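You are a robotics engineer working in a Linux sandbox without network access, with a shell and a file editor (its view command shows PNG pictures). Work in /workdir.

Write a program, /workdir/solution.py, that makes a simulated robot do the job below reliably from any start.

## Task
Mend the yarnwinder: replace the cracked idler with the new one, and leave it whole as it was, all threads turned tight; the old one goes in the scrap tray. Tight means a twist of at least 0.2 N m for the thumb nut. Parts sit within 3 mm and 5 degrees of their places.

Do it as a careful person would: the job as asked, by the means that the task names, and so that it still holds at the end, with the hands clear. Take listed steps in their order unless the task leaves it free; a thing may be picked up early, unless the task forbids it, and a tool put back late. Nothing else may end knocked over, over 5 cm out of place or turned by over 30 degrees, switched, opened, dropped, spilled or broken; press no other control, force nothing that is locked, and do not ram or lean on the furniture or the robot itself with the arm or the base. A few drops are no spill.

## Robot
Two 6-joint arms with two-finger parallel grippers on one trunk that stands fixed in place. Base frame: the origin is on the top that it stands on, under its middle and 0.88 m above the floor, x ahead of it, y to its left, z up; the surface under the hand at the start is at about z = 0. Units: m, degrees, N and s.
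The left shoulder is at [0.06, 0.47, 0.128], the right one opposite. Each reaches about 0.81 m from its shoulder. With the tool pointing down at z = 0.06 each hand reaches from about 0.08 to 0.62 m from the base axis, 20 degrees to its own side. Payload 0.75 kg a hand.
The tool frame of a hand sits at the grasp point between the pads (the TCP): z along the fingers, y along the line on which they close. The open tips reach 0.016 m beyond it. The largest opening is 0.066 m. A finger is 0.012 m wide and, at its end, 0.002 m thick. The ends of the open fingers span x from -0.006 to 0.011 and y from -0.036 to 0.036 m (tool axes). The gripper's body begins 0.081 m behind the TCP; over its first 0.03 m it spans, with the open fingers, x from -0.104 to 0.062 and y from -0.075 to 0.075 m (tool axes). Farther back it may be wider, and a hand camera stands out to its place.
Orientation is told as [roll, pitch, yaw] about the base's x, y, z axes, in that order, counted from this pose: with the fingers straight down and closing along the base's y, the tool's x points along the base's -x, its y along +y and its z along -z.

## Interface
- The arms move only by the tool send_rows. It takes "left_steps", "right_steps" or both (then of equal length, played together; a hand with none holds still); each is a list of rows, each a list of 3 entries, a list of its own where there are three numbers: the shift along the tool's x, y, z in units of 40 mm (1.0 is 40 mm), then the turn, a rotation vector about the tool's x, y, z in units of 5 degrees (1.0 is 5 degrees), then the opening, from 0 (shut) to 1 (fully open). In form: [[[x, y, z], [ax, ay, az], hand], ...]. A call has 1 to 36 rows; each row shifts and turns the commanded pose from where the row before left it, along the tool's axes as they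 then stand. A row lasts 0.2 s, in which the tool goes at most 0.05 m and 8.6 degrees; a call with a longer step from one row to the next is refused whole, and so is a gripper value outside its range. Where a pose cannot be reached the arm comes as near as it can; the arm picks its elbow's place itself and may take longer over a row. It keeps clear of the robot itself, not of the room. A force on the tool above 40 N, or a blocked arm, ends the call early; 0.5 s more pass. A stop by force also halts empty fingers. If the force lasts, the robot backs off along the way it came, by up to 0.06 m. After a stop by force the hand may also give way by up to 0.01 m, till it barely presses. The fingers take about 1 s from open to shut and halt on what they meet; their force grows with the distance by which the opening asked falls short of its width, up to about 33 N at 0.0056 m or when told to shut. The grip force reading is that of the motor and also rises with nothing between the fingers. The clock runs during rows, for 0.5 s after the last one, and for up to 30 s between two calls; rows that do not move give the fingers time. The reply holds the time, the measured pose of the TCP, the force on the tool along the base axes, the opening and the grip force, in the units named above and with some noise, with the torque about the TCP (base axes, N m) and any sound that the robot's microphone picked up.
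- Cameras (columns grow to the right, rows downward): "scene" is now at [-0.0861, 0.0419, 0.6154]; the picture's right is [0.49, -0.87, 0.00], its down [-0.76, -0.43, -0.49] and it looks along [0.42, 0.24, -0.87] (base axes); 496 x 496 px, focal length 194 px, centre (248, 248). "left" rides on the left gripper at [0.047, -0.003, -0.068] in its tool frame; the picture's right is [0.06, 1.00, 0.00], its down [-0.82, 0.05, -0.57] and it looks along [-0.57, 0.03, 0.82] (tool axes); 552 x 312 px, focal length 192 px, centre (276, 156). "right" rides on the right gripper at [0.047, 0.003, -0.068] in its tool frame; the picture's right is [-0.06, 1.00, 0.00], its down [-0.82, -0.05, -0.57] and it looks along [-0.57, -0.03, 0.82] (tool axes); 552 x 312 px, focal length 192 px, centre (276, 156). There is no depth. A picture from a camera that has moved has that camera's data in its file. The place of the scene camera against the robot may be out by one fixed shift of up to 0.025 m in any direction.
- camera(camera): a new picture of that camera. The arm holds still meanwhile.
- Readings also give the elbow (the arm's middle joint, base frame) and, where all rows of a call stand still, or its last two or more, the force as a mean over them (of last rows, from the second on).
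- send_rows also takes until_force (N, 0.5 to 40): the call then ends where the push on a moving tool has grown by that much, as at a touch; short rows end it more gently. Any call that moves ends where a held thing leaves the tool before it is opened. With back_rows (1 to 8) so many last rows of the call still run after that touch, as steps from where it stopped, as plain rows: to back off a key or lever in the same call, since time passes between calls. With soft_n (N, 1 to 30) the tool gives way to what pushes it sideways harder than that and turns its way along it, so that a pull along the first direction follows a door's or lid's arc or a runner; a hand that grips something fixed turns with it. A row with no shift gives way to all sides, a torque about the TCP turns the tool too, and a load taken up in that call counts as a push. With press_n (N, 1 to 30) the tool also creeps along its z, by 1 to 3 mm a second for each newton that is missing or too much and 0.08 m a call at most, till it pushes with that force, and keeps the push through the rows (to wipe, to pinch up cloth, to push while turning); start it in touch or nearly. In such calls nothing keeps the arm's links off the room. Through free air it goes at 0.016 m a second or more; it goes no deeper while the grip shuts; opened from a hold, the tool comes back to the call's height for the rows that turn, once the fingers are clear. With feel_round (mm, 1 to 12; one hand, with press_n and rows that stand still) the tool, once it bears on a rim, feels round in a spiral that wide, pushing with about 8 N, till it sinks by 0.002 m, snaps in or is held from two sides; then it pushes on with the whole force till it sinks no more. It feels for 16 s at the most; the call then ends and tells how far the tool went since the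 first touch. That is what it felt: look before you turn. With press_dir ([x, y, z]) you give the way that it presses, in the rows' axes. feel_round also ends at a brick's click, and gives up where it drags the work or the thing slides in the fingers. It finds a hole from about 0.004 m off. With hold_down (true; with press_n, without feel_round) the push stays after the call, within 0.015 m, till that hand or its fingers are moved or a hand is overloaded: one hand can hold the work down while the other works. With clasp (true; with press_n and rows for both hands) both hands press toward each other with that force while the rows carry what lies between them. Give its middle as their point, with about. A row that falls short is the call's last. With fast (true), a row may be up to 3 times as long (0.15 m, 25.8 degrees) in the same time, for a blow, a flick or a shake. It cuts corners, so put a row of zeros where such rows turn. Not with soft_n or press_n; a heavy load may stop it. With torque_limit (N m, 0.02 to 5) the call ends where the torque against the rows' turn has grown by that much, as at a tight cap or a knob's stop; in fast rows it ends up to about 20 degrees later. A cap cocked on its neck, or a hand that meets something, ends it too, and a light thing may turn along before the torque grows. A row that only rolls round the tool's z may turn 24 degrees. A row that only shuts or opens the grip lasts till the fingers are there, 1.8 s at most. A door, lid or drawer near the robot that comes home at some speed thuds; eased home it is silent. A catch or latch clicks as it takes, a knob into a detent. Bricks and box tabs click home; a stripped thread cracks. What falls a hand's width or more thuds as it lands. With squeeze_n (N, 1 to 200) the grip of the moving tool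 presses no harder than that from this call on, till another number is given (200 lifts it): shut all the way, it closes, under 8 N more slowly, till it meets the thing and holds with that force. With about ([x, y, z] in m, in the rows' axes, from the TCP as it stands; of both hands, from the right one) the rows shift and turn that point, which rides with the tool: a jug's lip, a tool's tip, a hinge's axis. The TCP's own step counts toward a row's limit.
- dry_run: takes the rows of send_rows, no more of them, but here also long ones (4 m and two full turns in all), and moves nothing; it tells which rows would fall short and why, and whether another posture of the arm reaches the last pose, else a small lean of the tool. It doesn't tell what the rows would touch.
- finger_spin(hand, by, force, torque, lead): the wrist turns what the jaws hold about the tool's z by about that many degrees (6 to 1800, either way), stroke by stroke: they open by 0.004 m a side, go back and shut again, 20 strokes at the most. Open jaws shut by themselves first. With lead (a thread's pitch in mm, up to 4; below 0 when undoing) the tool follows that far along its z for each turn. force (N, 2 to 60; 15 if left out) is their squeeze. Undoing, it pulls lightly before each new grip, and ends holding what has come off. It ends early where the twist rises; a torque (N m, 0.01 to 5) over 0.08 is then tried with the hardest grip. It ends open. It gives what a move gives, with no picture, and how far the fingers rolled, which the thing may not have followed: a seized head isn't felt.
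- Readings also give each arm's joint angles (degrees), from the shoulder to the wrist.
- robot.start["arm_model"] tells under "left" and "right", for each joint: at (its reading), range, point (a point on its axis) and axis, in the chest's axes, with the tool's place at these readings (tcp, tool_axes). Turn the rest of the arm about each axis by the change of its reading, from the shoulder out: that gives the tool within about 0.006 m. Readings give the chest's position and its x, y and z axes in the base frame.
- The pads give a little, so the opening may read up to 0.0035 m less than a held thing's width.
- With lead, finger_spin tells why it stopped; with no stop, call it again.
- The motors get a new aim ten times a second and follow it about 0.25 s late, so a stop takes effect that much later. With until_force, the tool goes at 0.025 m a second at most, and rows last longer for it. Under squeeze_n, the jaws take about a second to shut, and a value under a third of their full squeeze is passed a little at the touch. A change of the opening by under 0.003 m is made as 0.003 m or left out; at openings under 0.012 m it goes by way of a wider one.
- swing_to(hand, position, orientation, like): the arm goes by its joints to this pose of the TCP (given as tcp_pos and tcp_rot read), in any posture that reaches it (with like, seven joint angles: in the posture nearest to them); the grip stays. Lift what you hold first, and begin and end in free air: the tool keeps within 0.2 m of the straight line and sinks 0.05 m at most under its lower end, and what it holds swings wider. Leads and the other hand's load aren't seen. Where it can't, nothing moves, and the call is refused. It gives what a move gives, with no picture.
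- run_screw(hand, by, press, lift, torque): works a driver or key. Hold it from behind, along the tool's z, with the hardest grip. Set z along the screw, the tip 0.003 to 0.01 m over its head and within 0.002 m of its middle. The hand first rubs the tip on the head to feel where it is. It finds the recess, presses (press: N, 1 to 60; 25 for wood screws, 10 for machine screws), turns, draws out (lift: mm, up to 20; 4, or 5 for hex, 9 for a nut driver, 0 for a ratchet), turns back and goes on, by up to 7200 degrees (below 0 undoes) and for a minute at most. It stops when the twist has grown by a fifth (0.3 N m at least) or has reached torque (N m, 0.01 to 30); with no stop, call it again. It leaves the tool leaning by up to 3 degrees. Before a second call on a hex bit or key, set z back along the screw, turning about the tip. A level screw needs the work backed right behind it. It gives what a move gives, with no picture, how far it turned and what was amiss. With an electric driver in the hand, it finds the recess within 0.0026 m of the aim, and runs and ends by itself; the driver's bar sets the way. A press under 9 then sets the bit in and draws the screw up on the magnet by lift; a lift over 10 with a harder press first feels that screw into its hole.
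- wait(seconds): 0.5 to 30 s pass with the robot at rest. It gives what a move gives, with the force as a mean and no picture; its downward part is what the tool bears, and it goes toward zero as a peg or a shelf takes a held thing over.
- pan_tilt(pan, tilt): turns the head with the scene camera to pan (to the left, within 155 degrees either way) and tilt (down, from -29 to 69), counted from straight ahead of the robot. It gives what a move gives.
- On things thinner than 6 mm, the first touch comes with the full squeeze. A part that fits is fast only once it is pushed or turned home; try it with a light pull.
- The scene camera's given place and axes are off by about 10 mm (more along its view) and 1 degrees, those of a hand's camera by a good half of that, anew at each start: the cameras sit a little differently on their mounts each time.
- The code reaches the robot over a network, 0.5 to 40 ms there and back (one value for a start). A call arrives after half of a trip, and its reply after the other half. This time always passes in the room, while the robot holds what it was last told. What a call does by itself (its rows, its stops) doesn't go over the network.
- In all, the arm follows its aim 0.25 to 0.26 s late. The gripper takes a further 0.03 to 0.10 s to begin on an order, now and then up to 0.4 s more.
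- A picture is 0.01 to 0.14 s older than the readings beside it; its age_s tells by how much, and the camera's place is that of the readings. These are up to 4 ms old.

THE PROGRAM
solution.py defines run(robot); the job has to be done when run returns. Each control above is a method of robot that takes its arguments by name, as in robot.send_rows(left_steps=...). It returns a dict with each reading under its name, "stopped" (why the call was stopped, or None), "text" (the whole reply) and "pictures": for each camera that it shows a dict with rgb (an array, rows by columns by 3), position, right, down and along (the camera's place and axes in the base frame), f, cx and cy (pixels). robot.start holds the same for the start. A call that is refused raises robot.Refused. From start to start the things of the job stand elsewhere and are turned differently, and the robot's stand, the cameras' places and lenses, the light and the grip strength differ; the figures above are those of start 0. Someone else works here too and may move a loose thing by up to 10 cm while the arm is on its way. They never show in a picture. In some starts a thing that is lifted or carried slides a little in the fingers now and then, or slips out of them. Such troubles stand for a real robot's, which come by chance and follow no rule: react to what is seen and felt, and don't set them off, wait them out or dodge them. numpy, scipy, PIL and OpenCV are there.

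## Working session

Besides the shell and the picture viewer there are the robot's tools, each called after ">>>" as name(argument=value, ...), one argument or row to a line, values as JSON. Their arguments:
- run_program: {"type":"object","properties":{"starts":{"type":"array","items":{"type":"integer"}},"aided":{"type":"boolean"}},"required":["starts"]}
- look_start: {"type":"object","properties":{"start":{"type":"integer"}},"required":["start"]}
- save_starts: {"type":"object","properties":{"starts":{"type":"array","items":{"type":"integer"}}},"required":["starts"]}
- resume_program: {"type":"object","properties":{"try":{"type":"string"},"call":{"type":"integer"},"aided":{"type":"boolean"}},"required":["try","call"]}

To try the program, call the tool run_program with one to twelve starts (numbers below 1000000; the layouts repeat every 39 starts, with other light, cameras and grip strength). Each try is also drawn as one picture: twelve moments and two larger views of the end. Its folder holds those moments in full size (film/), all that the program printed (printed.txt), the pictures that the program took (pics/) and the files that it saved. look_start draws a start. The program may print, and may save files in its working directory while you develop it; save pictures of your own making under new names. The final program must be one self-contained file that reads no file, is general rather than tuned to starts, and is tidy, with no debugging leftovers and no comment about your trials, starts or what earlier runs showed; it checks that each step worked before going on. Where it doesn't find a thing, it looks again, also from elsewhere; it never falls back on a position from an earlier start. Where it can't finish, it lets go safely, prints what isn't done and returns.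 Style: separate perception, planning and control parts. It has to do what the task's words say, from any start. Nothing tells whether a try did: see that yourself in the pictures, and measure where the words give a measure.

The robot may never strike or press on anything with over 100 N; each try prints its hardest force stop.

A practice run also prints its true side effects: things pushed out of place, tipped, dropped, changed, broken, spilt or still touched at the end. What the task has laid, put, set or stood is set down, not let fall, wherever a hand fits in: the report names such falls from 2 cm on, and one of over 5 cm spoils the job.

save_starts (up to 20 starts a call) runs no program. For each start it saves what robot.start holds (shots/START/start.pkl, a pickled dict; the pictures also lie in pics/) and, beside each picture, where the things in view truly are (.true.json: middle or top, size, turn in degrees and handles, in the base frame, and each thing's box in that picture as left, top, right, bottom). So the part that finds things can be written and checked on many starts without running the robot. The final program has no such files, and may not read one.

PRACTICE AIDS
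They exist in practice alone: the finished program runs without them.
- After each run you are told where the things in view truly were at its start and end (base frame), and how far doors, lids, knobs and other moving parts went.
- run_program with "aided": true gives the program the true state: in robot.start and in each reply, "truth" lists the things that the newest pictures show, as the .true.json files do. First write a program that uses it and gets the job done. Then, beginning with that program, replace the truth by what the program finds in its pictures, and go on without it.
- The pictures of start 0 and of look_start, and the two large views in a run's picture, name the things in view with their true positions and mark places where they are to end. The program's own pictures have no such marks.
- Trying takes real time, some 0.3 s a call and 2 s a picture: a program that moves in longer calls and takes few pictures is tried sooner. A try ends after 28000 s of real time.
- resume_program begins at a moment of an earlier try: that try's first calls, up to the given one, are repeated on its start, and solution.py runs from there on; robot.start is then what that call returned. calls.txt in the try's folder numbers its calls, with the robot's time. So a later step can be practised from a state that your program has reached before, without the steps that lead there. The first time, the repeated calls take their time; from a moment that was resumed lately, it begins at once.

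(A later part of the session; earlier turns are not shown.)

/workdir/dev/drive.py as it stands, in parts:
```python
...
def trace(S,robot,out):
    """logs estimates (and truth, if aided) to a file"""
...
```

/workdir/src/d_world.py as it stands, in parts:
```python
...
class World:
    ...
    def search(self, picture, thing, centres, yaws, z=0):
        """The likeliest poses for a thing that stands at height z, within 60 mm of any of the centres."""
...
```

>>> run_program(
  starts=[1,5,9,14,16,17,18,19,20,21,22,23],
  aided=true,
)

```text
start 1: the program ran to its end; ended at 740 s after 422 calls; force stops 0; side effects: none; picture: runs/034_start1/film.png
truly, at the start (base frame, m): yarnwinder base middle [0.254, 0.093, 0.059], turned -83.0 degrees; new idler middle [0.248, 0.335, 0.008], turned -63.0 degrees; wheel cover middle [0.252, 0.109, 0.051], turned -83.0 degrees; thumb nut middle [0.253, 0.104, 0.062], turned -83.0 degrees; winder crank middle [0.243, 0.181, 0.087], turned -83.0 degrees; winding cone middle [0.259, 0.057, 0.099], turned -83.0 degrees; scrap tray top [0.361, 0.297, 0.004], turned -88.0 degrees; stapler arm middle [0.25, 0.499, 0.041], turned to -0.0 degrees (shut 0.0, open 9.0); bag sealer plug middle [0.393, -0.57, 0.085], turned -90.0 degrees; stapler middle [0.25, 0.5, 0.016], turned -90.0 degrees; scrap tray middle [0.361, 0.297, 0.014], turned -88.0 degrees; paste pot middle [0.51, 0.4, 0.015], turned -90.0 degrees; mount board card middle [0.45, 0.52, 0.002], turned -90.0 degrees; kitchen scale tare button middle [0.214, -0.425, 0.019], slid to -0.0 (shut 0.0, open 0.002); kitchen scale middle [0.3, -0.37, 0.009], turned -90.0 degrees; pattern weight middle [0.62, 0.47, 0.023], turned 90.0 degrees
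truly, at the end (base frame, m): yarnwinder base middle [0.254, 0.094, 0.059], turned -83.0 degrees; wheel cover middle [0.252, 0.109, 0.05], turned -83.0 degrees; thumb nut middle [0.253, 0.104, 0.062], turned 29.0 degrees; winder crank middle [0.242, 0.181, 0.087], turned -81.0 degrees; winding cone middle [0.258, 0.058, 0.099], turned -85.0 degrees; cracked idler middle [0.36, 0.294, 0.012], turned 3.0 degrees; scrap tray middle [0.362, 0.295, 0.014], turned -88.0 degrees; bag sealer plug middle [0.393, -0.57, 0.085], turned -90.0 degrees; yarnwinder leaflet middle [0.53, 0.145, 0.133], turned -90.0 degrees; kitchen scale tare button middle [0.214, -0.425, 0.019], slid to -0.0 (shut 0.0, open 0.002); kitchen scale middle [0.3, -0.37, 0.009], turned -90.0 degrees; stapler arm middle [0.25, 0.499, 0.041], turned to -0.0 degrees (shut 0.0, open 9.0); stapler middle [0.25, 0.5, 0.016], turned -90.0 degrees; bag sealer cord middle [0.256, -0.704, 0.007]; weaving frame base middle [0.545, -0.441, 0.053], turned -94.0 degrees; carded fat quarter middle [0.25, -0.14, 0.008], turned 0.0 degrees
truly, parts that move: stapler arm turns from 0 (shut) to 9 (open) degrees: -0 at the start, -0 to -0 on the way, -0 at the end; kitchen scale tare button slides from 0 (shut) to 2 (open) mm: -0 at the start, -0 to -0 on the way, -0 at the end
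[167] Beginning anew, because the new idler slipped out of the fingers.
[391] The nut is tight at a reading of 0.48 N m.
[421] The yarnwinder is mended.

start 5: the program ran to its end; ended at 731 s after 401 calls; force stops 0; side effects: none; picture: runs/034_start5/film.png
truly, at the start (base frame, m): yarnwinder base middle [0.139, 0.136, 0.059], turned -83.0 degrees; new idler middle [0.219, 0.31, 0.008], turned -72.0 degrees; wheel cover middle [0.137, 0.151, 0.051], turned -83.0 degrees; thumb nut middle [0.138, 0.146, 0.062], turned -83.0 degrees; winder crank middle [0.129, 0.224, 0.087], turned -83.0 degrees; winding cone middle [0.143, 0.1, 0.099], turned -83.0 degrees; scrap tray top [0.332, 0.344, 0.004], turned -99.0 degrees; bag sealer plug middle [0.393, -0.57, 0.085], turned -90.0 degrees; stapler arm middle [0.25, 0.499, 0.041], turned to -0.0 degrees (shut 0.0, open 9.0); kitchen scale tare button middle [0.214, -0.425, 0.019], slid to -0.0 (shut 0.0, open 0.002); stapler middle [0.25, 0.5, 0.016], turned -90.0 degrees; scrap tray middle [0.332, 0.344, 0.014], turned -99.0 degrees; kitchen scale middle [0.3, -0.37, 0.009], turned -90.0 degrees; mount board card middle [0.45, 0.52, 0.002], turned -90.0 degrees; paste pot middle [0.51, 0.4, 0.015], turned -90.0 degrees; bag sealer cord middle [0.256, -0.704, 0.007]
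truly, at the end (base frame, m): yarnwinder base middle [0.139, 0.136, 0.059], turned -83.0 degrees; wheel cover middle [0.137, 0.152, 0.05], turned -83.0 degrees; thumb nut middle [0.138, 0.146, 0.062], turned 39.0 degrees; winder crank middle [0.129, 0.223, 0.087], turned -83.0 degrees; winding cone middle [0.143, 0.1, 0.099], turned -84.0 degrees; cracked idler middle [0.33, 0.343, 0.012], turned -38.0 degrees; scrap tray top [0.332, 0.344, 0.004], turned -99.0 degrees; bag sealer plug middle [0.393, -0.57, 0.085], turned -90.0 degrees; scrap tray middle [0.332, 0.344, 0.014], turned -99.0 degrees; kitchen scale tare button middle [0.214, -0.425, 0.019], slid to -0.0 (shut 0.0, open 0.002); kitchen scale middle [0.3, -0.37, 0.009], turned -90.0 degrees; stapler arm middle [0.25, 0.499, 0.041], turned to -0.0 degrees (shut 0.0, open 9.0); stapler middle [0.25, 0.5, 0.016], turned -90.0 degrees; bag sealer cord middle [0.256, -0.704, 0.007]; weaving frame base middle [0.546, -0.435, 0.053], turned -88.0 degrees; yarnwinder leaflet middle [0.53, 0.145, 0.133], turned -90.0 degrees
truly, parts that move: stapler arm turns from 0 (shut) to 9 (open) degrees: -0 at the start, -0 to -0 on the way, -0 at the end; kitchen scale tare button slides from 0 (shut) to 2 (open) mm: -0 at the start, -0 to -0 on the way, -0 at the end
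[374] The nut is tight at a reading of 0.45 N m.
[392] Beginning anew, because the old idler slipped out of the fingers.
[400] The yarnwinder is mended.

start 9: the program ran to its end; ended at 880 s after 483 calls; force stops 0; side effects: none; picture: runs/034_start9/film.png
truly, at the start (base frame, m): yarnwinder base middle [0.168, 0.069, 0.059], turned -108.0 degrees; new idler middle [0.233, 0.33, 0.008], turned -101.0 degrees; wheel cover middle [0.173, 0.084, 0.051], turned -108.0 degrees; thumb nut middle [0.172, 0.079, 0.062], turned -108.0 degrees; winder crank middle [0.196, 0.153, 0.087], turned -108.0 degrees; winding cone middle [0.157, 0.035, 0.099], turned -108.0 degrees; scrap tray top [0.35, 0.268, 0.004], turned -129.0 degrees; stapler arm middle [0.25, 0.499, 0.041], turned to -0.0 degrees (shut 0.0, open 9.0); bag sealer plug middle [0.393, -0.57, 0.085], turned -90.0 degrees; stapler middle [0.25, 0.5, 0.016], turned -90.0 degrees; mount board card middle [0.45, 0.52, 0.002], turned -90.0 degrees; paste pot middle [0.51, 0.4, 0.015], turned -90.0 degrees; scrap tray middle [0.35, 0.268, 0.014], turned -129.0 degrees; kitchen scale middle [0.3, -0.37, 0.009], turned -90.0 degrees; pattern weight middle [0.62, 0.47, 0.023], turned 90.0 degrees; ink pad middle [0.3, 0.71, 0.008], turned -90.0 degrees
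truly, at the end (base frame, m): yarnwinder base middle [0.167, 0.059, 0.059], turned -105.0 degrees; wheel cover middle [0.171, 0.075, 0.05], turned -105.0 degrees; thumb nut middle [0.17, 0.069, 0.062], turned 63.0 degrees; winder crank middle [0.191, 0.145, 0.087], turned -106.0 degrees; winding cone middle [0.158, 0.024, 0.099], turned -99.0 degrees; cracked idler middle [0.348, 0.256, 0.012], turned -41.0 degrees; scrap tray top [0.35, 0.263, 0.004], turned -129.0 degrees; bag sealer plug middle [0.393, -0.57, 0.085], turned -90.0 degrees; scrap tray middle [0.35, 0.263, 0.014], turned -129.0 degrees; kitchen scale middle [0.3, -0.37, 0.009], turned -90.0 degrees; yarnwinder leaflet middle [0.53, 0.145, 0.133], turned -90.0 degrees; stapler arm middle [0.25, 0.499, 0.041], turned to -0.0 degrees (shut 0.0, open 9.0); stapler middle [0.25, 0.5, 0.016], turned -90.0 degrees; carded fat quarter middle [0.25, -0.14, 0.008], turned 0.0 degrees; bag sealer cord middle [0.256, -0.704, 0.007]; weaving frame base middle [0.554, -0.449, 0.053], turned -85.0 degrees
truly, parts that move: stapler arm turns from 0 (shut) to 9 (open) degrees: -0 at the start, -0 to -0 on the way, -0 at the end; bag sealer arm turns from 20 (shut) to 0 (open) degrees: 20 at the start, 20 to 20 on the way, 20 at the end; kitchen scale tare button slides from 0 (shut) to 2 (open) mm: -0 at the start, -0 to -0 on the way, -0 at the end
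[79] Beginning anew, because the nut slipped out of the fingers.
[98] Beginning anew, because the arm was stopped: stopped in row 18 (left hand): the held thing left the tool; the commanded pose is now the measured one.
[217] Beginning anew, because the new idler slipped out of the fingers.
[445] The nut is tight at a reading of 0.50 N m.
[477] Beginning anew, because the tray is not where it was.
[482] The yarnwinder is mended.

start 14: the program ran to its end; ended at 442 s after 227 calls; force stops 0; side effects: none; picture: runs/034_start14/film.png
truly, at the start (base frame, m): yarnwinder base middle [0.165, 0.1, 0.059], turned -60.0 degrees; new idler middle [0.223, 0.306, 0.008], turned -97.0 degrees; wheel cover middle [0.157, 0.114, 0.051], turned -60.0 degrees; thumb nut middle [0.16, 0.109, 0.062], turned -60.0 degrees; winder crank middle [0.122, 0.177, 0.087], turned -60.0 degrees; winding cone middle [0.183, 0.069, 0.099], turned -60.0 degrees; scrap tray top [0.36, 0.27, 0.004], turned -105.0 degrees; bag sealer plug middle [0.393, -0.57, 0.085], turned -90.0 degrees; kitchen scale tare button middle [0.214, -0.425, 0.019], slid to -0.0 (shut 0.0, open 0.002); kitchen scale middle [0.3, -0.37, 0.009], turned -90.0 degrees; stapler arm middle [0.25, 0.499, 0.041], turned to -0.0 degrees (shut 0.0, open 9.0); scrap tray middle [0.36, 0.27, 0.014], turned -105.0 degrees; stapler middle [0.25, 0.5, 0.016], turned -90.0 degrees; bag sealer cord middle [0.256, -0.704, 0.007]; weaving frame base middle [0.558, -0.462, 0.053], turned -97.0 degrees; yarnwinder leaflet middle [0.53, 0.145, 0.133], turned -90.0 degrees
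truly, at the end (base frame, m): yarnwinder base middle [0.165, 0.1, 0.059], turned -60.0 degrees; drive wheel middle [0.347, 0.31, 0.044], turned -85.0 degrees; spindle wheel middle [0.355, 0.209, 0.043], turned -85.0 degrees; new idler middle [0.201, 0.368, 0.008], turned -99.0 degrees; wheel cover middle [0.351, 0.26, 0.049], turned -85.0 degrees; thumb nut middle [0.292, 0.135, 0.007], turned 63.0 degrees; winder crank middle [0.345, 0.332, 0.088], turned -85.0 degrees; winding cone middle [0.354, 0.203, 0.099], turned -85.0 degrees; cracked idler middle [0.342, 0.059, 0.008], turned -41.0 degrees; stapler arm middle [0.25, 0.499, 0.041], turned to -0.0 degrees (shut 0.0, open 9.0); stapler middle [0.25, 0.5, 0.016], turned -90.0 degrees; bag sealer plug middle [0.393, -0.57, 0.085], turned -90.0 degrees; scrap tray middle [0.36, 0.27, 0.014], turned -105.0 degrees; kitchen scale tare button middle [0.214, -0.425, 0.019], slid to -0.0 (shut 0.0, open 0.002); kitchen scale middle [0.3, -0.37, 0.009], turned -90.0 degrees; mount board card middle [0.45, 0.52, 0.002], turned -90.0 degrees
truly, parts that move: kitchen scale tare button slides from 0 (shut) to 2 (open) mm: -0 at the start, -0 to -0 on the way, -0 at the end; stapler arm turns from 0 (shut) to 9 (open) degrees: -0 at the start, -0 to -0 on the way, -0 at the end
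[84] Beginning anew, because the nut slipped out of the fingers.
[159] Beginning anew, because the old idler slipped out of the fingers.
[192] Beginning anew, because the new idler is not where it was.
[205] Beginning anew, because the arm was stopped: a pose was out of reach.
[211] Beginning anew, because the arm was stopped: a pose was out of reach.
[216] Beginning anew, because the arm was stopped: a pose was out of reach.
[221] Beginning anew, because the arm was stopped: a pose was out of reach.
[226] Beginning anew, because the arm was stopped: a pose was out of reach.
[226] Stopped, because it went wrong again and again. Not done: fit new idler, refit works, set crank, refit nut, scrap old idler, set crank

start 16: the program ran to its end; ended at 820 s after 415 calls; force stops 0; side effects: none; picture: runs/034_start16/film.png
truly, at the start (base frame, m): yarnwinder base middle [0.155, 0.13, 0.059], turned -83.0 degrees; new idler middle [0.212, 0.341, 0.008], turned -88.0 degrees; wheel cover middle [0.153, 0.146, 0.051], turned -83.0 degrees; thumb nut middle [0.154, 0.14, 0.062], turned -83.0 degrees; winder crank middle [0.145, 0.218, 0.087], turned -83.0 degrees; winding cone middle [0.16, 0.094, 0.099], turned -83.0 degrees; scrap tray top [0.355, 0.31, 0.004], turned -65.0 degrees; bag sealer plug middle [0.393, -0.57, 0.085], turned -90.0 degrees; kitchen scale tare button middle [0.214, -0.425, 0.019], slid to -0.0 (shut 0.0, open 0.002); kitchen scale middle [0.3, -0.37, 0.009], turned -90.0 degrees; scrap tray middle [0.355, 0.31, 0.014], turned -65.0 degrees; stapler arm middle [0.25, 0.499, 0.041], turned to -0.0 degrees (shut 0.0, open 9.0); stapler middle [0.25, 0.5, 0.016], turned -90.0 degrees; yarnwinder leaflet middle [0.53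, 0.145, 0.133], turned -90.0 degrees; bag sealer cord middle [0.256, -0.704, 0.007]; weaving frame base middle [0.553, -0.43, 0.053], turned -93.0 degrees
truly, at the end (base frame, m): yarnwinder base middle [0.155, 0.131, 0.059], turned -83.0 degrees; wheel cover middle [0.154, 0.147, 0.05], turned -83.0 degrees; thumb nut middle [0.154, 0.141, 0.062], turned 70.0 degrees; winder crank middle [0.145, 0.22, 0.087], turned -84.0 degrees; winding cone middle [0.159, 0.095, 0.099], turned -80.0 degrees; cracked idler middle [0.358, 0.308, 0.012], turned -5.0 degrees; scrap tray top [0.356, 0.309, 0.004], turned -65.0 degrees; bag sealer plug middle [0.393, -0.57, 0.085], turned -90.0 degrees; scrap tray middle [0.356, 0.309, 0.014], turned -65.0 degrees; kitchen scale tare button middle [0.214, -0.425, 0.019], slid to -0.0 (shut 0.0, open 0.002); stapler arm middle [0.25, 0.499, 0.041], turned to -0.0 degrees (shut 0.0, open 9.0); kitchen scale middle [0.3, -0.37, 0.009], turned -90.0 degrees; stapler middle [0.25, 0.5, 0.016], turned -90.0 degrees; bag sealer cord middle [0.256, -0.704, 0.007]; weaving frame base middle [0.553, -0.43, 0.053], turned -93.0 degrees; yarnwinder leaflet middle [0.53, 0.145, 0.133], turned -90.0 degrees
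truly, parts that move: kitchen scale tare button slides from 0 (shut) to 2 (open) mm: -0 at the start, -0 to -0 on the way, -0 at the end; stapler arm turns from 0 (shut) to 9 (open) degrees: -0 at the start, -0 to -0 on the way, -0 at the end
[281] Beginning anew, because the nut slipped out of the fingers.
[381] The nut is tight at a reading of 0.48 N m.
[414] The yarnwinder is mended.

start 17: the program ran to its end; ended at 855 s after 468 calls; force stops 0; side effects: none; picture: runs/034_start17/film.png
truly, at the start (base frame, m): yarnwinder base middle [0.269, 0.11, 0.059], turned -79.0 degrees; drive wheel middle [0.257, 0.174, 0.043], turned -79.0 degrees; new idler middle [0.225, 0.294, 0.008], turned -56.0 degrees; wheel cover middle [0.266, 0.125, 0.051], turned -79.0 degrees; thumb nut middle [0.267, 0.12, 0.062], turned -79.0 degrees; winder crank middle [0.252, 0.197, 0.087], turned -79.0 degrees; winding cone middle [0.277, 0.074, 0.099], turned -79.0 degrees; scrap tray top [0.323, 0.354, 0.004], turned -96.0 degrees; bag sealer plug middle [0.393, -0.57, 0.085], turned -90.0 degrees; kitchen scale tare button middle [0.214, -0.425, 0.019], slid to -0.0 (shut 0.0, open 0.002); kitchen scale middle [0.3, -0.37, 0.009], turned -90.0 degrees; stapler arm middle [0.25, 0.499, 0.041], turned to -0.0 degrees (shut 0.0, open 9.0); scrap tray middle [0.323, 0.354, 0.014], turned -96.0 degrees; stapler middle [0.25, 0.5, 0.016], turned -90.0 degrees; bag sealer cord middle [0.256, -0.704, 0.007]; weaving frame base middle [0.544, -0.409, 0.053], turned -91.0 degrees
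truly, at the end (base frame, m): yarnwinder base middle [0.27, 0.109, 0.059], turned -79.0 degrees; wheel cover middle [0.267, 0.125, 0.05], turned -78.0 degrees; thumb nut middle [0.268, 0.119, 0.062], turned -26.0 degrees; winder crank middle [0.253, 0.196, 0.087], turned -79.0 degrees; winding cone middle [0.277, 0.074, 0.099], turned -64.0 degrees; cracked idler middle [0.324, 0.351, 0.012], turned -77.0 degrees; scrap tray top [0.324, 0.353, 0.004], turned -96.0 degrees; scrap tray middle [0.324, 0.353, 0.014], turned -96.0 degrees; bag sealer plug middle [0.393, -0.57, 0.085], turned -90.0 degrees; yarnwinder leaflet middle [0.53, 0.145, 0.133], turned -90.0 degrees; kitchen scale tare button middle [0.214, -0.425, 0.019], slid to -0.0 (shut 0.0, open 0.002); stapler arm middle [0.25, 0.499, 0.041], turned to -0.0 degrees (shut 0.0, open 9.0); kitchen scale middle [0.3, -0.37, 0.009], turned -90.0 degrees; stapler middle [0.25, 0.5, 0.016], turned -90.0 degrees; bag sealer cord middle [0.256, -0.704, 0.007]; weaving frame base middle [0.544, -0.409, 0.053], turned -91.0 degrees
truly, parts that move: kitchen scale tare button slides from 0 (shut) to 2 (open) mm: -0 at the start, -0 to -0 on the way, -0 at the end; stapler arm turns from 0 (shut) to 9 (open) degrees: -0 at the start, -0 to -0 on the way, -0 at the end
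[278] Beginning anew, because the nut is not where it was.
[303] Beginning anew, because the nut slipped out of the fingers.
[393] The nut is tight at a reading of 0.59 N m.
[410] Beginning anew, because the old idler slipped out of the fingers.
[467] The yarnwinder is mended.

start 18: the program ran to its end; ended at 740 s after 389 calls; force stops 0; side effects: none; picture: runs/034_start18/film.png
truly, at the start (base frame, m): yarnwinder base middle [0.244, 0.041, 0.059], turned -63.0 degrees; new idler middle [0.208, 0.271, 0.008], turned -58.0 degrees; wheel cover middle [0.237, 0.055, 0.051], turned -63.0 degrees; thumb nut middle [0.239, 0.05, 0.062], turned -63.0 degrees; winder crank middle [0.203, 0.119, 0.087], turned -63.0 degrees; winding cone middle [0.26, 0.008, 0.099], turned -63.0 degrees; scrap tray top [0.322, 0.258, 0.004], turned -84.0 degrees; carded fat quarter middle [0.25, -0.19, 0.008], turned 0.0 degrees; yarnwinder leaflet middle [0.53, 0.095, 0.133], turned -90.0 degrees; rolled tape measure middle [0.39, -0.2, 0.009], turned 90.0 degrees; scrap tray middle [0.322, 0.258, 0.014], turned -84.0 degrees; stapler arm middle [0.25, 0.449, 0.041], turned to -0.0 degrees (shut 0.0, open 9.0); stapler middle [0.25, 0.45, 0.016], turned -90.0 degrees; button blank middle [0.566, -0.153, 0.009], turned 90.0 degrees; button blank middle [0.566, -0.2, 0.009], turned 90.0 degrees; paste pot middle [0.51, 0.35, 0.015], turned -90.0 degrees
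truly, at the end (base frame, m): yarnwinder base middle [0.244, 0.04, 0.059], turned -63.0 degrees; wheel cover middle [0.236, 0.054, 0.05], turned -63.0 degrees; thumb nut middle [0.239, 0.049, 0.062], turned 37.0 degrees; winder crank middle [0.203, 0.118, 0.087], turned -61.0 degrees; winding cone middle [0.261, 0.008, 0.099], turned -59.0 degrees; cracked idler middle [0.323, 0.258, 0.012], turned 6.0 degrees; scrap tray top [0.322, 0.258, 0.004], turned -85.0 degrees; scrap tray middle [0.322, 0.258, 0.014], turned -85.0 degrees; kitchen scale middle [0.3, -0.42, 0.009], turned -90.0 degrees; bag sealer plug middle [0.393, -0.62, 0.085], turned -90.0 degrees; kitchen scale tare button middle [0.214, -0.475, 0.019], slid to -0.0 (shut 0.0, open 0.002); stapler arm middle [0.25, 0.449, 0.041], turned to -0.0 degrees (shut 0.0, open 9.0); stapler middle [0.25, 0.45, 0.016], turned -90.0 degrees; yarnwinder leaflet middle [0.53, 0.095, 0.133], turned -90.0 degrees; carded fat quarter middle [0.25, -0.19, 0.008], turned 0.0 degrees; rolled tape measure middle [0.39, -0.2, 0.009], turned 90.0 degrees
truly, parts that move: stapler arm turns from 0 (shut) to 9 (open) degrees: -0 at the start, -0 to -0 on the way, -0 at the end; kitchen scale tare button slides from 0 (shut) to 2 (open) mm: -0 at the start, -0 to -0 on the way, -0 at the end
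[93] Beginning anew, because the nut slipped out of the fingers.
[187] Beginning anew, because the new idler slipped out of the fingers.
[359] The nut is tight at a reading of 0.53 N m.
[388] The yarnwinder is mended.

start 19: the program ran to its end; ended at 721 s after 384 calls; force stops 0; side effects: none; picture: runs/034_start19/film.png
truly, at the start (base frame, m): yarnwinder base middle [0.211, 0.079, 0.059], turned -69.0 degrees; new idler middle [0.211, 0.285, 0.008], turned -68.0 degrees; wheel cover middle [0.205, 0.094, 0.051], turned -69.0 degrees; thumb nut middle [0.207, 0.089, 0.062], turned -69.0 degrees; winder crank middle [0.179, 0.162, 0.087], turned -69.0 degrees; winding cone middle [0.224, 0.046, 0.099], turned -69.0 degrees; scrap tray top [0.369, 0.307, 0.004], turned -84.0 degrees; stapler arm middle [0.25, 0.499, 0.041], turned to -0.0 degrees (shut 0.0, open 9.0); stapler middle [0.25, 0.5, 0.016], turned -90.0 degrees; bag sealer plug middle [0.393, -0.57, 0.085], turned -90.0 degrees; mount board card middle [0.45, 0.52, 0.002], turned -90.0 degrees; scrap tray middle [0.369, 0.307, 0.014], turned -84.0 degrees; kitchen scale tare button middle [0.214, -0.425, 0.019], slid to -0.0 (shut 0.0, open 0.002); kitchen scale middle [0.3, -0.37, 0.009], turned -90.0 degrees; paste pot middle [0.51, 0.4, 0.015], turned -90.0 degrees; ink pad middle [0.3, 0.71, 0.008], turned -90.0 degrees
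truly, at the end (base frame, m): yarnwinder base middle [0.211, 0.079, 0.059], turned -69.0 degrees; wheel cover middle [0.205, 0.094, 0.05], turned -69.0 degrees; thumb nut middle [0.207, 0.089, 0.062], turned 42.0 degrees; winder crank middle [0.179, 0.161, 0.087], turned -68.0 degrees; winding cone middle [0.224, 0.045, 0.099], turned -69.0 degrees; cracked idler middle [0.37, 0.309, 0.012], turned 7.0 degrees; scrap tray top [0.37, 0.307, 0.004], turned -84.0 degrees; bag sealer plug middle [0.393, -0.57, 0.085], turned -90.0 degrees; scrap tray middle [0.37, 0.307, 0.014], turned -84.0 degrees; kitchen scale tare button middle [0.214, -0.425, 0.019], slid to -0.0 (shut 0.0, open 0.002); kitchen scale middle [0.3, -0.37, 0.009], turned -90.0 degrees; stapler arm middle [0.25, 0.499, 0.041], turned to -0.0 degrees (shut 0.0, open 9.0); stapler middle [0.25, 0.5, 0.016], turned -90.0 degrees; yarnwinder leaflet middle [0.53, 0.145, 0.133], turned -90.0 degrees; bag sealer cord middle [0.256, -0.704, 0.007]; carded fat quarter middle [0.25, -0.14, 0.008], turned 0.0 degrees
truly, parts that move: stapler arm turns from 0 (shut) to 9 (open) degrees: -0 at the start, -0 to -0 on the way, -0 at the end; kitchen scale tare button slides from 0 (shut) to 2 (open) mm: -0 at the start, -0 to -0 on the way, -0 at the end
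[109] Beginning anew, because the cover slipped out of the fingers.
[264] Beginning anew, because the nut slipped out of the fingers.
[354] The nut is tight at a reading of 0.50 N m.
[383] The yarnwinder is mended.

start 20: the program ran to its end; ended at 818 s after 429 calls; force stops 0; side effects: none; picture: runs/034_start20/film.png
truly, at the start (base frame, m): yarnwinder base middle [0.314, 0.104, 0.059], turned -104.0 degrees; drive wheel middle [0.33, 0.167, 0.043], turned -104.0 degrees; new idler middle [0.212, 0.335, 0.008], turned -79.0 degrees; wheel cover middle [0.318, 0.119, 0.051], turned -104.0 degrees; thumb nut middle [0.316, 0.114, 0.062], turned -104.0 degrees; winder crank middle [0.335, 0.189, 0.087], turned -104.0 degrees; winding cone middle [0.305, 0.069, 0.099], turned -104.0 degrees; cracked idler middle [0.316, 0.114, 0.035], turned -104.0 degrees; scrap tray top [0.349, 0.303, 0.004], turned -81.0 degrees; bag sealer plug middle [0.393, -0.57, 0.085], turned -90.0 degrees; stapler arm middle [0.25, 0.499, 0.041], turned to -0.0 degrees (shut 0.0, open 9.0); stapler middle [0.25, 0.5, 0.016], turned -90.0 degrees; scrap tray middle [0.349, 0.303, 0.014], turned -81.0 degrees; kitchen scale tare button middle [0.214, -0.425, 0.019], slid to -0.0 (shut 0.0, open 0.002); mount board card middle [0.45, 0.52, 0.002], turned -90.0 degrees; kitchen scale middle [0.3, -0.37, 0.009], turned -90.0 degrees
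truly, at the end (base frame, m): yarnwinder base middle [0.314, 0.104, 0.059], turned -104.0 degrees; wheel cover middle [0.318, 0.119, 0.05], turned -104.0 degrees; thumb nut middle [0.316, 0.114, 0.062], turned -39.0 degrees; winder crank middle [0.336, 0.189, 0.087], turned -105.0 degrees; winding cone middle [0.305, 0.068, 0.099], turned -106.0 degrees; cracked idler middle [0.349, 0.304, 0.012], turned 4.0 degrees; scrap tray top [0.351, 0.302, 0.004], turned -82.0 degrees; scrap tray middle [0.351, 0.302, 0.014], turned -82.0 degrees; yarnwinder leaflet middle [0.53, 0.145, 0.133], turned -90.0 degrees; bag sealer plug middle [0.393, -0.57, 0.085], turned -90.0 degrees; paste pot middle [0.51, 0.4, 0.015], turned -90.0 degrees; kitchen scale tare button middle [0.214, -0.425, 0.019], slid to -0.0 (shut 0.0, open 0.002); kitchen scale middle [0.3, -0.37, 0.009], turned -90.0 degrees; stapler arm middle [0.25, 0.499, 0.041], turned to -0.0 degrees (shut 0.0, open 9.0); stapler middle [0.25, 0.5, 0.016], turned -90.0 degrees; mount board card middle [0.45, 0.52, 0.002], turned -90.0 degrees
truly, parts that move: stapler arm turns from 0 (shut) to 9 (open) degrees: -0 at the start, -0 to -0 on the way, -0 at the end; kitchen scale tare button slides from 0 (shut) to 2 (open) mm: -0 at the start, -0 to -0 on the way, -0 at the end; bag sealer arm turns from 20 (shut) to 0 (open) degrees: 20 at the start, 20 to 20 on the way, 20 at the end
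[171] Beginning anew, because the new idler slipped out of the fingers.
[394] The nut is tight at a reading of 0.54 N m.
[428] The yarnwinder is mended.

start 21: the program ran to its end; ended at 454 s after 186 calls; force stops 0; side effects: none; picture: runs/034_start21/film.png
truly, at the start (base frame, m): yarnwinder base middle [0.241, 0.125, 0.059], turned -61.0 degrees; new idler middle [0.22, 0.377, 0.008], turned -78.0 degrees; wheel cover middle [0.233, 0.139, 0.051], turned -61.0 degrees; thumb nut middle [0.236, 0.134, 0.062], turned -61.0 degrees; winder crank middle [0.199, 0.203, 0.087], turned -61.0 degrees; winding cone middle [0.258, 0.093, 0.099], turned -61.0 degrees; cracked idler middle [0.236, 0.134, 0.035], turned -61.0 degrees; scrap tray top [0.337, 0.341, 0.004], turned -102.0 degrees; bag sealer plug middle [0.393, -0.52, 0.085], turned -90.0 degrees; scrap tray middle [0.337, 0.341, 0.014], turned -102.0 degrees; stapler arm middle [0.25, 0.549, 0.041], turned to -0.0 degrees (shut 0.0, open 9.0); stapler middle [0.25, 0.55, 0.016], turned -90.0 degrees; kitchen scale tare button middle [0.214, -0.375, 0.019], slid to -0.0 (shut 0.0, open 0.002); paste pot middle [0.51, 0.45, 0.015], turned -90.0 degrees; kitchen scale middle [0.3, -0.32, 0.009], turned -90.0 degrees; yarnwinder leaflet middle [0.53, 0.195, 0.133], turned -90.0 degrees
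truly, at the end (base frame, m): yarnwinder base middle [0.241, 0.125, 0.059], turned -61.0 degrees; new idler middle [0.22, 0.377, 0.008], turned -78.0 degrees; wheel cover middle [0.343, 0.347, 0.049], turned 99.0 degrees; thumb nut middle [0.1, 0.141, 0.007], turned 59.0 degrees; winder crank middle [0.355, 0.277, 0.088], turned 99.0 degrees; winding cone middle [0.336, 0.402, 0.1], turned 99.0 degrees; cracked idler middle [0.182, 0.075, 0.026], turned -71.0 degrees; scrap tray top [0.337, 0.341, 0.004], turned -102.0 degrees; scrap tray middle [0.337, 0.341, 0.014], turned -102.0 degrees; bag sealer plug middle [0.393, -0.52, 0.085], turned -90.0 degrees; stapler arm middle [0.25, 0.549, 0.041], turned to -0.0 degrees (shut 0.0, open 9.0); stapler middle [0.25, 0.55, 0.016], turned -90.0 degrees; kitchen scale tare button middle [0.214, -0.375, 0.019], slid to -0.0 (shut 0.0, open 0.002); paste pot middle [0.51, 0.45, 0.015], turned -90.0 degrees; yarnwinder leaflet middle [0.53, 0.195, 0.133], turned -90.0 degrees; kitchen scale middle [0.3, -0.32, 0.009], turned -90.0 degrees
truly, parts that move: stapler arm turns from 0 (shut) to 9 (open) degrees: -0 at the start, -0 to -0 on the way, -0 at the end; kitchen scale tare button slides from 0 (shut) to 2 (open) mm: -0 at the start, -0 to -0 on the way, -0 at the end
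[87] Beginning anew, because the nut slipped out of the fingers.
[166] Beginning anew, because the old idler slipped out of the fingers.
[185] Stopped, because the old idler was not found. Not done: remove old idler, fit new idler, refit works, set crank, refit nut, scrap old idler, set crank

start 22: the program ran to its end; ended at 933 s after 529 calls; force stops 0; side effects: none; picture: runs/034_start22/film.png
truly, at the start (base frame, m): yarnwinder base middle [0.219, 0.01, 0.059], turned -56.0 degrees; new idler middle [0.226, 0.284, 0.008], turned -104.0 degrees; wheel cover middle [0.21, 0.023, 0.051], turned -56.0 degrees; thumb nut middle [0.213, 0.018, 0.062], turned -56.0 degrees; winder crank middle [0.17, 0.083, 0.087], turned -56.0 degrees; winding cone middle [0.24, -0.02, 0.099], turned -56.0 degrees; scrap tray top [0.333, 0.278, 0.004], turned -79.0 degrees; carded fat quarter middle [0.25, -0.19, 0.008], turned 0.0 degrees; rolled tape measure middle [0.39, -0.2, 0.009], turned 90.0 degrees; scrap tray middle [0.333, 0.278, 0.014], turned -79.0 degrees; yarnwinder leaflet middle [0.53, 0.095, 0.133], turned -90.0 degrees; stapler arm middle [0.25, 0.449, 0.041], turned to -0.0 degrees (shut 0.0, open 9.0); stapler middle [0.25, 0.45, 0.016], turned -90.0 degrees; button blank middle [0.566, -0.153, 0.009], turned 90.0 degrees; paste pot middle [0.51, 0.35, 0.015], turned -90.0 degrees; button blank middle [0.566, -0.2, 0.009], turned 90.0 degrees
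truly, at the end (base frame, m): yarnwinder base middle [0.219, 0.01, 0.059], turned -56.0 degrees; wheel cover middle [0.21, 0.024, 0.05], turned -56.0 degrees; thumb nut middle [0.213, 0.019, 0.062], turned -91.0 degrees; winder crank middle [0.169, 0.084, 0.087], turned -55.0 degrees; winding cone middle [0.239, -0.02, 0.099], turned -63.0 degrees; cracked idler middle [0.333, 0.275, 0.012], turned -3.0 degrees; scrap tray top [0.335, 0.274, 0.004], turned -78.0 degrees; kitchen scale middle [0.3, -0.42, 0.009], turned -90.0 degrees; bag sealer plug middle [0.393, -0.62, 0.085], turned -90.0 degrees; kitchen scale tare button middle [0.214, -0.475, 0.019], slid to -0.0 (shut 0.0, open 0.002); scrap tray middle [0.335, 0.274, 0.014], turned -78.0 degrees; carded fat quarter middle [0.25, -0.19, 0.008], turned 0.0 degrees; yarnwinder leaflet middle [0.53, 0.095, 0.133], turned -90.0 degrees; rolled tape measure middle [0.39, -0.2, 0.009], turned 90.0 degrees; stapler arm middle [0.25, 0.449, 0.041], turned to -0.0 degrees (shut 0.0, open 9.0); stapler middle [0.25, 0.45, 0.016], turned -90.0 degrees
truly, parts that move: stapler arm turns from 0 (shut) to 9 (open) degrees: -0 at the start, -0 to -0 on the way, -0 at the end; kitchen scale tare button slides from 0 (shut) to 2 (open) mm: -0 at the start, -0 to -0 on the way, -0 at the end
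[155] Beginning anew, because the old idler slipped out of the fingers.
[188] Beginning anew, because the new idler is not where it was.
[247] Beginning anew, because the cover slipped out of the fingers.
[475] The nut is tight at a reading of 0.45 N m.
[495] Beginning anew, because the old idler slipped out of the fingers.
[528] The yarnwinder is mended.

start 23: the program ran to its end; ended at 837 s after 457 calls; force stops 0; side effects: none; picture: runs/034_start23/film.png
truly, at the start (base frame, m): yarnwinder base middle [0.165, 0.068, 0.059], turned -80.0 degrees; new idler middle [0.23, 0.27, 0.008], turned -74.0 degrees; wheel cover middle [0.162, 0.084, 0.051], turned -80.0 degrees; thumb nut middle [0.163, 0.078, 0.062], turned -80.0 degrees; winder crank middle [0.15, 0.155, 0.087], turned -80.0 degrees; winding cone middle [0.172, 0.033, 0.099], turned -80.0 degrees; scrap tray top [0.354, 0.28, 0.004], turned 9.0 degrees; stapler arm middle [0.25, 0.449, 0.041], turned to -0.0 degrees (shut 0.0, open 9.0); bag sealer plug middle [0.393, -0.62, 0.085], turned -90.0 degrees; stapler middle [0.25, 0.45, 0.016], turned -90.0 degrees; kitchen scale middle [0.3, -0.42, 0.009], turned -90.0 degrees; scrap tray middle [0.354, 0.28, 0.014], turned 9.0 degrees; kitchen scale tare button middle [0.214, -0.475, 0.019], slid to -0.0 (shut 0.0, open 0.002); mount board card middle [0.45, 0.47, 0.002], turned -90.0 degrees; paste pot middle [0.51, 0.35, 0.015], turned -90.0 degrees; weaving frame base middle [0.559, -0.498, 0.053], turned -98.0 degrees
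truly, at the end (base frame, m): yarnwinder base middle [0.165, 0.068, 0.059], turned -80.0 degrees; new idler middle [0.163, 0.078, 0.035], turned -133.0 degrees; wheel cover middle [0.163, 0.084, 0.05], turned -80.0 degrees; thumb nut middle [0.163, 0.078, 0.062], turned -5.0 degrees; winder crank middle [0.15, 0.155, 0.087], turned -81.0 degrees; winding cone middle [0.171, 0.033, 0.099], turned -90.0 degrees; cracked idler middle [0.355, 0.279, 0.012], turned -80.0 degrees; scrap tray top [0.355, 0.279, 0.004], turned 9.0 degrees; bag sealer plug middle [0.393, -0.62, 0.085], turned -90.0 degrees; scrap tray middle [0.355, 0.279, 0.014], turned 9.0 degrees; kitchen scale middle [0.3, -0.42, 0.009], turned -90.0 degrees; kitchen scale tare button middle [0.214, -0.475, 0.019], slid to -0.0 (shut 0.0, open 0.002); stapler arm middle [0.25, 0.449, 0.041], turned to -0.0 degrees (shut 0.0, open 9.0); stapler middle [0.25, 0.45, 0.016], turned -90.0 degrees; weaving frame base middle [0.559, -0.498, 0.053], turned -98.0 degrees; rolled tape measure middle [0.39, -0.2, 0.009], turned 90.0 degrees
truly, parts that move: stapler arm turns from 0 (shut) to 9 (open) degrees: -0 at the start, -0 to -0 on the way, -0 at the end; kitchen scale tare button slides from 0 (shut) to 2 (open) mm: -0 at the start, -0 to -0 on the way, -0 at the end
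[80] Beginning anew, because the nut slipped out of the fingers.
[94] Beginning anew, because the nut is not where it was.
[101] Beginning anew, because the nut is not where it was.
[107] Beginning anew, because the nut is not where it was.
[145] Beginning anew, because the cover slipped out of the fingers.
[222] Beginning anew, because the new idler slipped out of the fingers.
[422] The nut is tight at a reading of 0.46 N m.
[456] The yarnwinder is mended.
```

```bash
cd /workdir; python3 - <<'E'
import re,glob
key={'nut':'thunut','old':'craidl','new':'newidl','cover':'whecov'}
for f in sorted(glob.glob('runs/034_*/trace.txt')):
    for l in open(f):
        if 'FUMBLE' in l:
            t=l.split()[2];m=re.search(key[t]+r'\S+',l);print(f.split('/')[1][4:],l[:l.index('] ',l.index('] [')+3)+1].replace('  ',' '),m[0] if m else None)
E
for k in 9 14 23; do echo == $k; done; awk '/^\[7[0-9]\] FUMBLE/,/STEP park/' runs/034_start9/trace.txt | grep -v "look nut NO" | cut -c1-170 | head -30
```

```text
start1 [167] FUMBLE new idler [253. 329. 30.] [-217.  24.  30.] newidl[249,331,8]y-62t0
start14 [84] FUMBLE nut [296. 124. 21.] [ 54. 141. 21.] thunut[280,130,7]y62t0
start14 [159] FUMBLE old idler [325. 48. 22.] [134. 131. 22.] craidl[314,63,8]y-44t0
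start16 [281] FUMBLE nut [267. 140. 14.] [ 12. 113. 14.] thunut[294,140,7]y94t0
start17 [303] FUMBLE nut [138. 102. 134.] [ -12. -126. 134.] thunut[114,104,7]y43t0
start17 [410] FUMBLE old idler [167. 231. 68.] [-133. -74.  68.] craidl[150,221,8]y-79t0
start18 [93] FUMBLE nut [340. 139. 21.] [-39. 131. 21.] thunut[317,119,7]y32t0
start18 [187] FUMBLE new idler [220. 198. 55.] [-146.  50.  55.] newidl[215,228,8]y-70t0
start19 [109] FUMBLE cover [197. 79. 43.] [ 6. 1. 43.] whecov[205,94,51]y-69t0
start19 [264] FUMBLE nut [192. 86. 109.] [ -1. -3. 109.] thunut[207,89,69]y52t0
start20 [146] FUMBLE old idler [189. 216. -0.] [ -67. -150.  -0.] craidl[189,217,8]y-107t0
start20 [171] FUMBLE new idler [252. 257. 69.] [-124. -101.  69.] newidl[238,285,8]y-72t0
start21 [87] FUMBLE nut [214. 98. 134.] [ 17. -53. 134.] thunut[169,82,7]y69t0
start21 [166] FUMBLE old idler [201. 73. 38.] [ 31. -76. 38.] craidl[182,75,26]y-71t90
start22 [96] FUMBLE nut [308. 96.  5.] [-10. 133.  5.] thunut[319,100,7]y-50t0
start22 [155] FUMBLE old idler [190. 44. 80.] [-29.  4. 80.] craidl[213,18,35]y-57t0
start22 [247] FUMBLE cover [322. 263. 41.] [-140. 233.  41.] whecov[327,274,67]y76t0
start22 [495] FUMBLE old idler [131. 229. 15.] [-216.  56.  15.] craidl[121,228,8]y-58t0
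start23 [80] FUMBLE nut [142. 78. 136.] [ 1.  1. 136.] thunut[185,80,69]y64t90
start23 [145] FUMBLE cover [144. 71. 74.] [ 4. 2. 74.] whecov[164,81,72]y-79t3
start23 [222] FUMBLE new idler [219. 265. 50.] [-176. 100.  50.] newidl[232,268,8]y-73t0
start5 [392] FUMBLE old idler [337. 347. 68.] [-173. 215.  68.] craidl[330,343,12]y-38t0
start9 [79] FUMBLE nut [189. 77. 76.] [ 2. 1. 76.] thunut[172,79,69]y25t0
start9 [217] FUMBLE new idler [239. 301. 14.] [-237.  -7.  14.] newidl[235,328,8]y-99t0
== 9
== 14
== 23
[79] FUMBLE nut [189.  77.  76.] [ 2.  1. 76.] yarbas[168,69,59]y-108t0 newidl[233,330,8]y-101t0 whecov[174,84,51]y-108t0 thunut[172,79,69]y25t0 wincra[197,153,87]y-108t1
[79] PRINT Beginning anew, because the nut slipped out of the fingers. yarbas[168,69,59]y-108t0 newidl[233,330,8]y-101t0 whecov[174,84,51]y-108t0 thunut[172,79,69]y25t0 w
[81]   push miss [-0.3  0.2  0.1] held z 
[81]   route to [ 204.7  119.1  160.  -107.8    0. ] z 139 160 rows 3 4
[84]   look nut OK nut32/38 han133/161 ag [0.74] d [0.1 0.4 0.8 0. ] tcp [-42.3   3.   98.6  -0.4   0.2]
[84]   route to [ 189.3   79.3  183.9 -107.4    0. ] z 173 rows 2 4
[87]   look base OK bas80/97 cov67/67 cra23/23 con41/46 nut27/27 old0/0 han132/161 ag [0.83] d [ 0.3  0.3 -0.   0. ] tcp [ -0.7  -0.2 184.4  -0.    0.3] nut 62.56 crank 0
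[88]   route to [ 189.5   79.   108.6 -107.3    0. ] z 174 109 rows 7
[90]   look base OK bas83/91 cov78/78 cra29/29 con52/60 nut60/64 old0/0 han143/157 ag [0.8] d [-0.6 -0.4  0.3  0.1] tcp [ -1.2  -0.6 106.6   0.1   0.2] nut 63.25 crank 0.
[91]   settle [-0.1  0.7  1.  -0.2 -0.1 -0. ] droop [-0.  -0.9 -0.4  0.  -0.1  0. ]
[93]   look base OK bas91/95 cov79/81 cra31/31 con38/44 nut73/78 old0/0 han146/158 ag [0.76] d [-0.   0.1 -0.2  0. ] tcp [-1.3  0.2 83.6  0.1  0.1] nut 63.08 crank 0.1
[95]   settle [ 0.6  0.4 -0.4  0.1  0.2  0.2] droop [-0.  -0.9 -0.3  0.  -0.2  0. ]
[98] PRINT Beginning anew, because the arm was stopped: stopped in row 18 (left hand): the held thing left the tool; the commanded pose is now the measured one. yarbas[16
[99]   push miss [-1.5  0.5 -4.5] held z 
[99]   route to [ 189.4   79.4  184.1 -107.3    0. ] z 131 rows 6
[101]   look base OK bas53/62 cov47/49 cra9/9 con6/7 nut25/27 old0/0 han11/133 ag [0.8] d [10.6  1.2  0.1  3.3] tcp [-10.6  -0.  190.3  -4.1   1.3] nut 63.04 crank 0.1
[102]   route to [ 187.    69.   109.  -104.1    0. ] z 193 145 rows 3 7
[105]   look base OK bas87/89 cov84/84 cra16/16 con51/67 nut55/59 old0/0 han141/157 ag [0.76] d [-0.1 -0.   0.2  0.1] tcp [  1.2   1.3 111.4  -0.5   0.7] nut 63.05 crank 
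[107]   settle [-1.1  0.2 -1.3 -0.1 -0.2  0.4] droop [-0.  -0.2 -0.3  0.  -0.1  0.2]
[109]   look base OK bas86/92 cov78/79 cra16/18 con38/46 nut72/76 old0/0 han148/158 ag [0.75] d [-0.4 -0.2 -0.2  0. ] tcp [ 0.4  0.9 85.2 -0.6  0.4] nut 63.04 crank 0.2
[114]   settle [ 0.2  0.6  0.3 -0.  -0.1  0.5] droop [-0.  -0.1 -0.2  0.  -0.1  0.5]
[122]   look base OK bas85/93 cov77/77 cra11/12 con38/46 nut67/77 old0/0 han147/158 ag [0.73] d [ 0.1  0.2 -0.2 -0. ] tcp [ 0.5  1.3 84.9 -1.7  0.4] nut 63.42 crank 0.2
[126]   settle [-0.2  0.4  1.4 -0.1  0.2  0.1] droop [-0.  -0.2 -0.1  0.  -0.1  0.6]
[129]   push miss [-2.3  1.1  0.5] held z 73.9
[130]   load nut nut62/73 [ -0.8  -0.  -20.8   0.3   0.4] w 26.2
[130]   look base OK bas63/68 cov68/68 cra0/2 con46/50 old0/0 han147/158 ag [0.8] d [ 0.6  0.  -0.1  0.1] tcp [ 2.9  1.5 94.2 -0.4  0.3] crank 0.2
[130]   route to [324.9  64.3  40.8 -87.1   0.4] z 105 172 122 41 rows 7 15
[133]   load nut nut74/75 [ -0.6  -0.1 -21.1   0.3   0.3] w 26.2
[135]   push miss [-1.6 -0.7 -3.7] held z 0.7
[138]   push miss [-1.8  0.1  4.3] held z 
```

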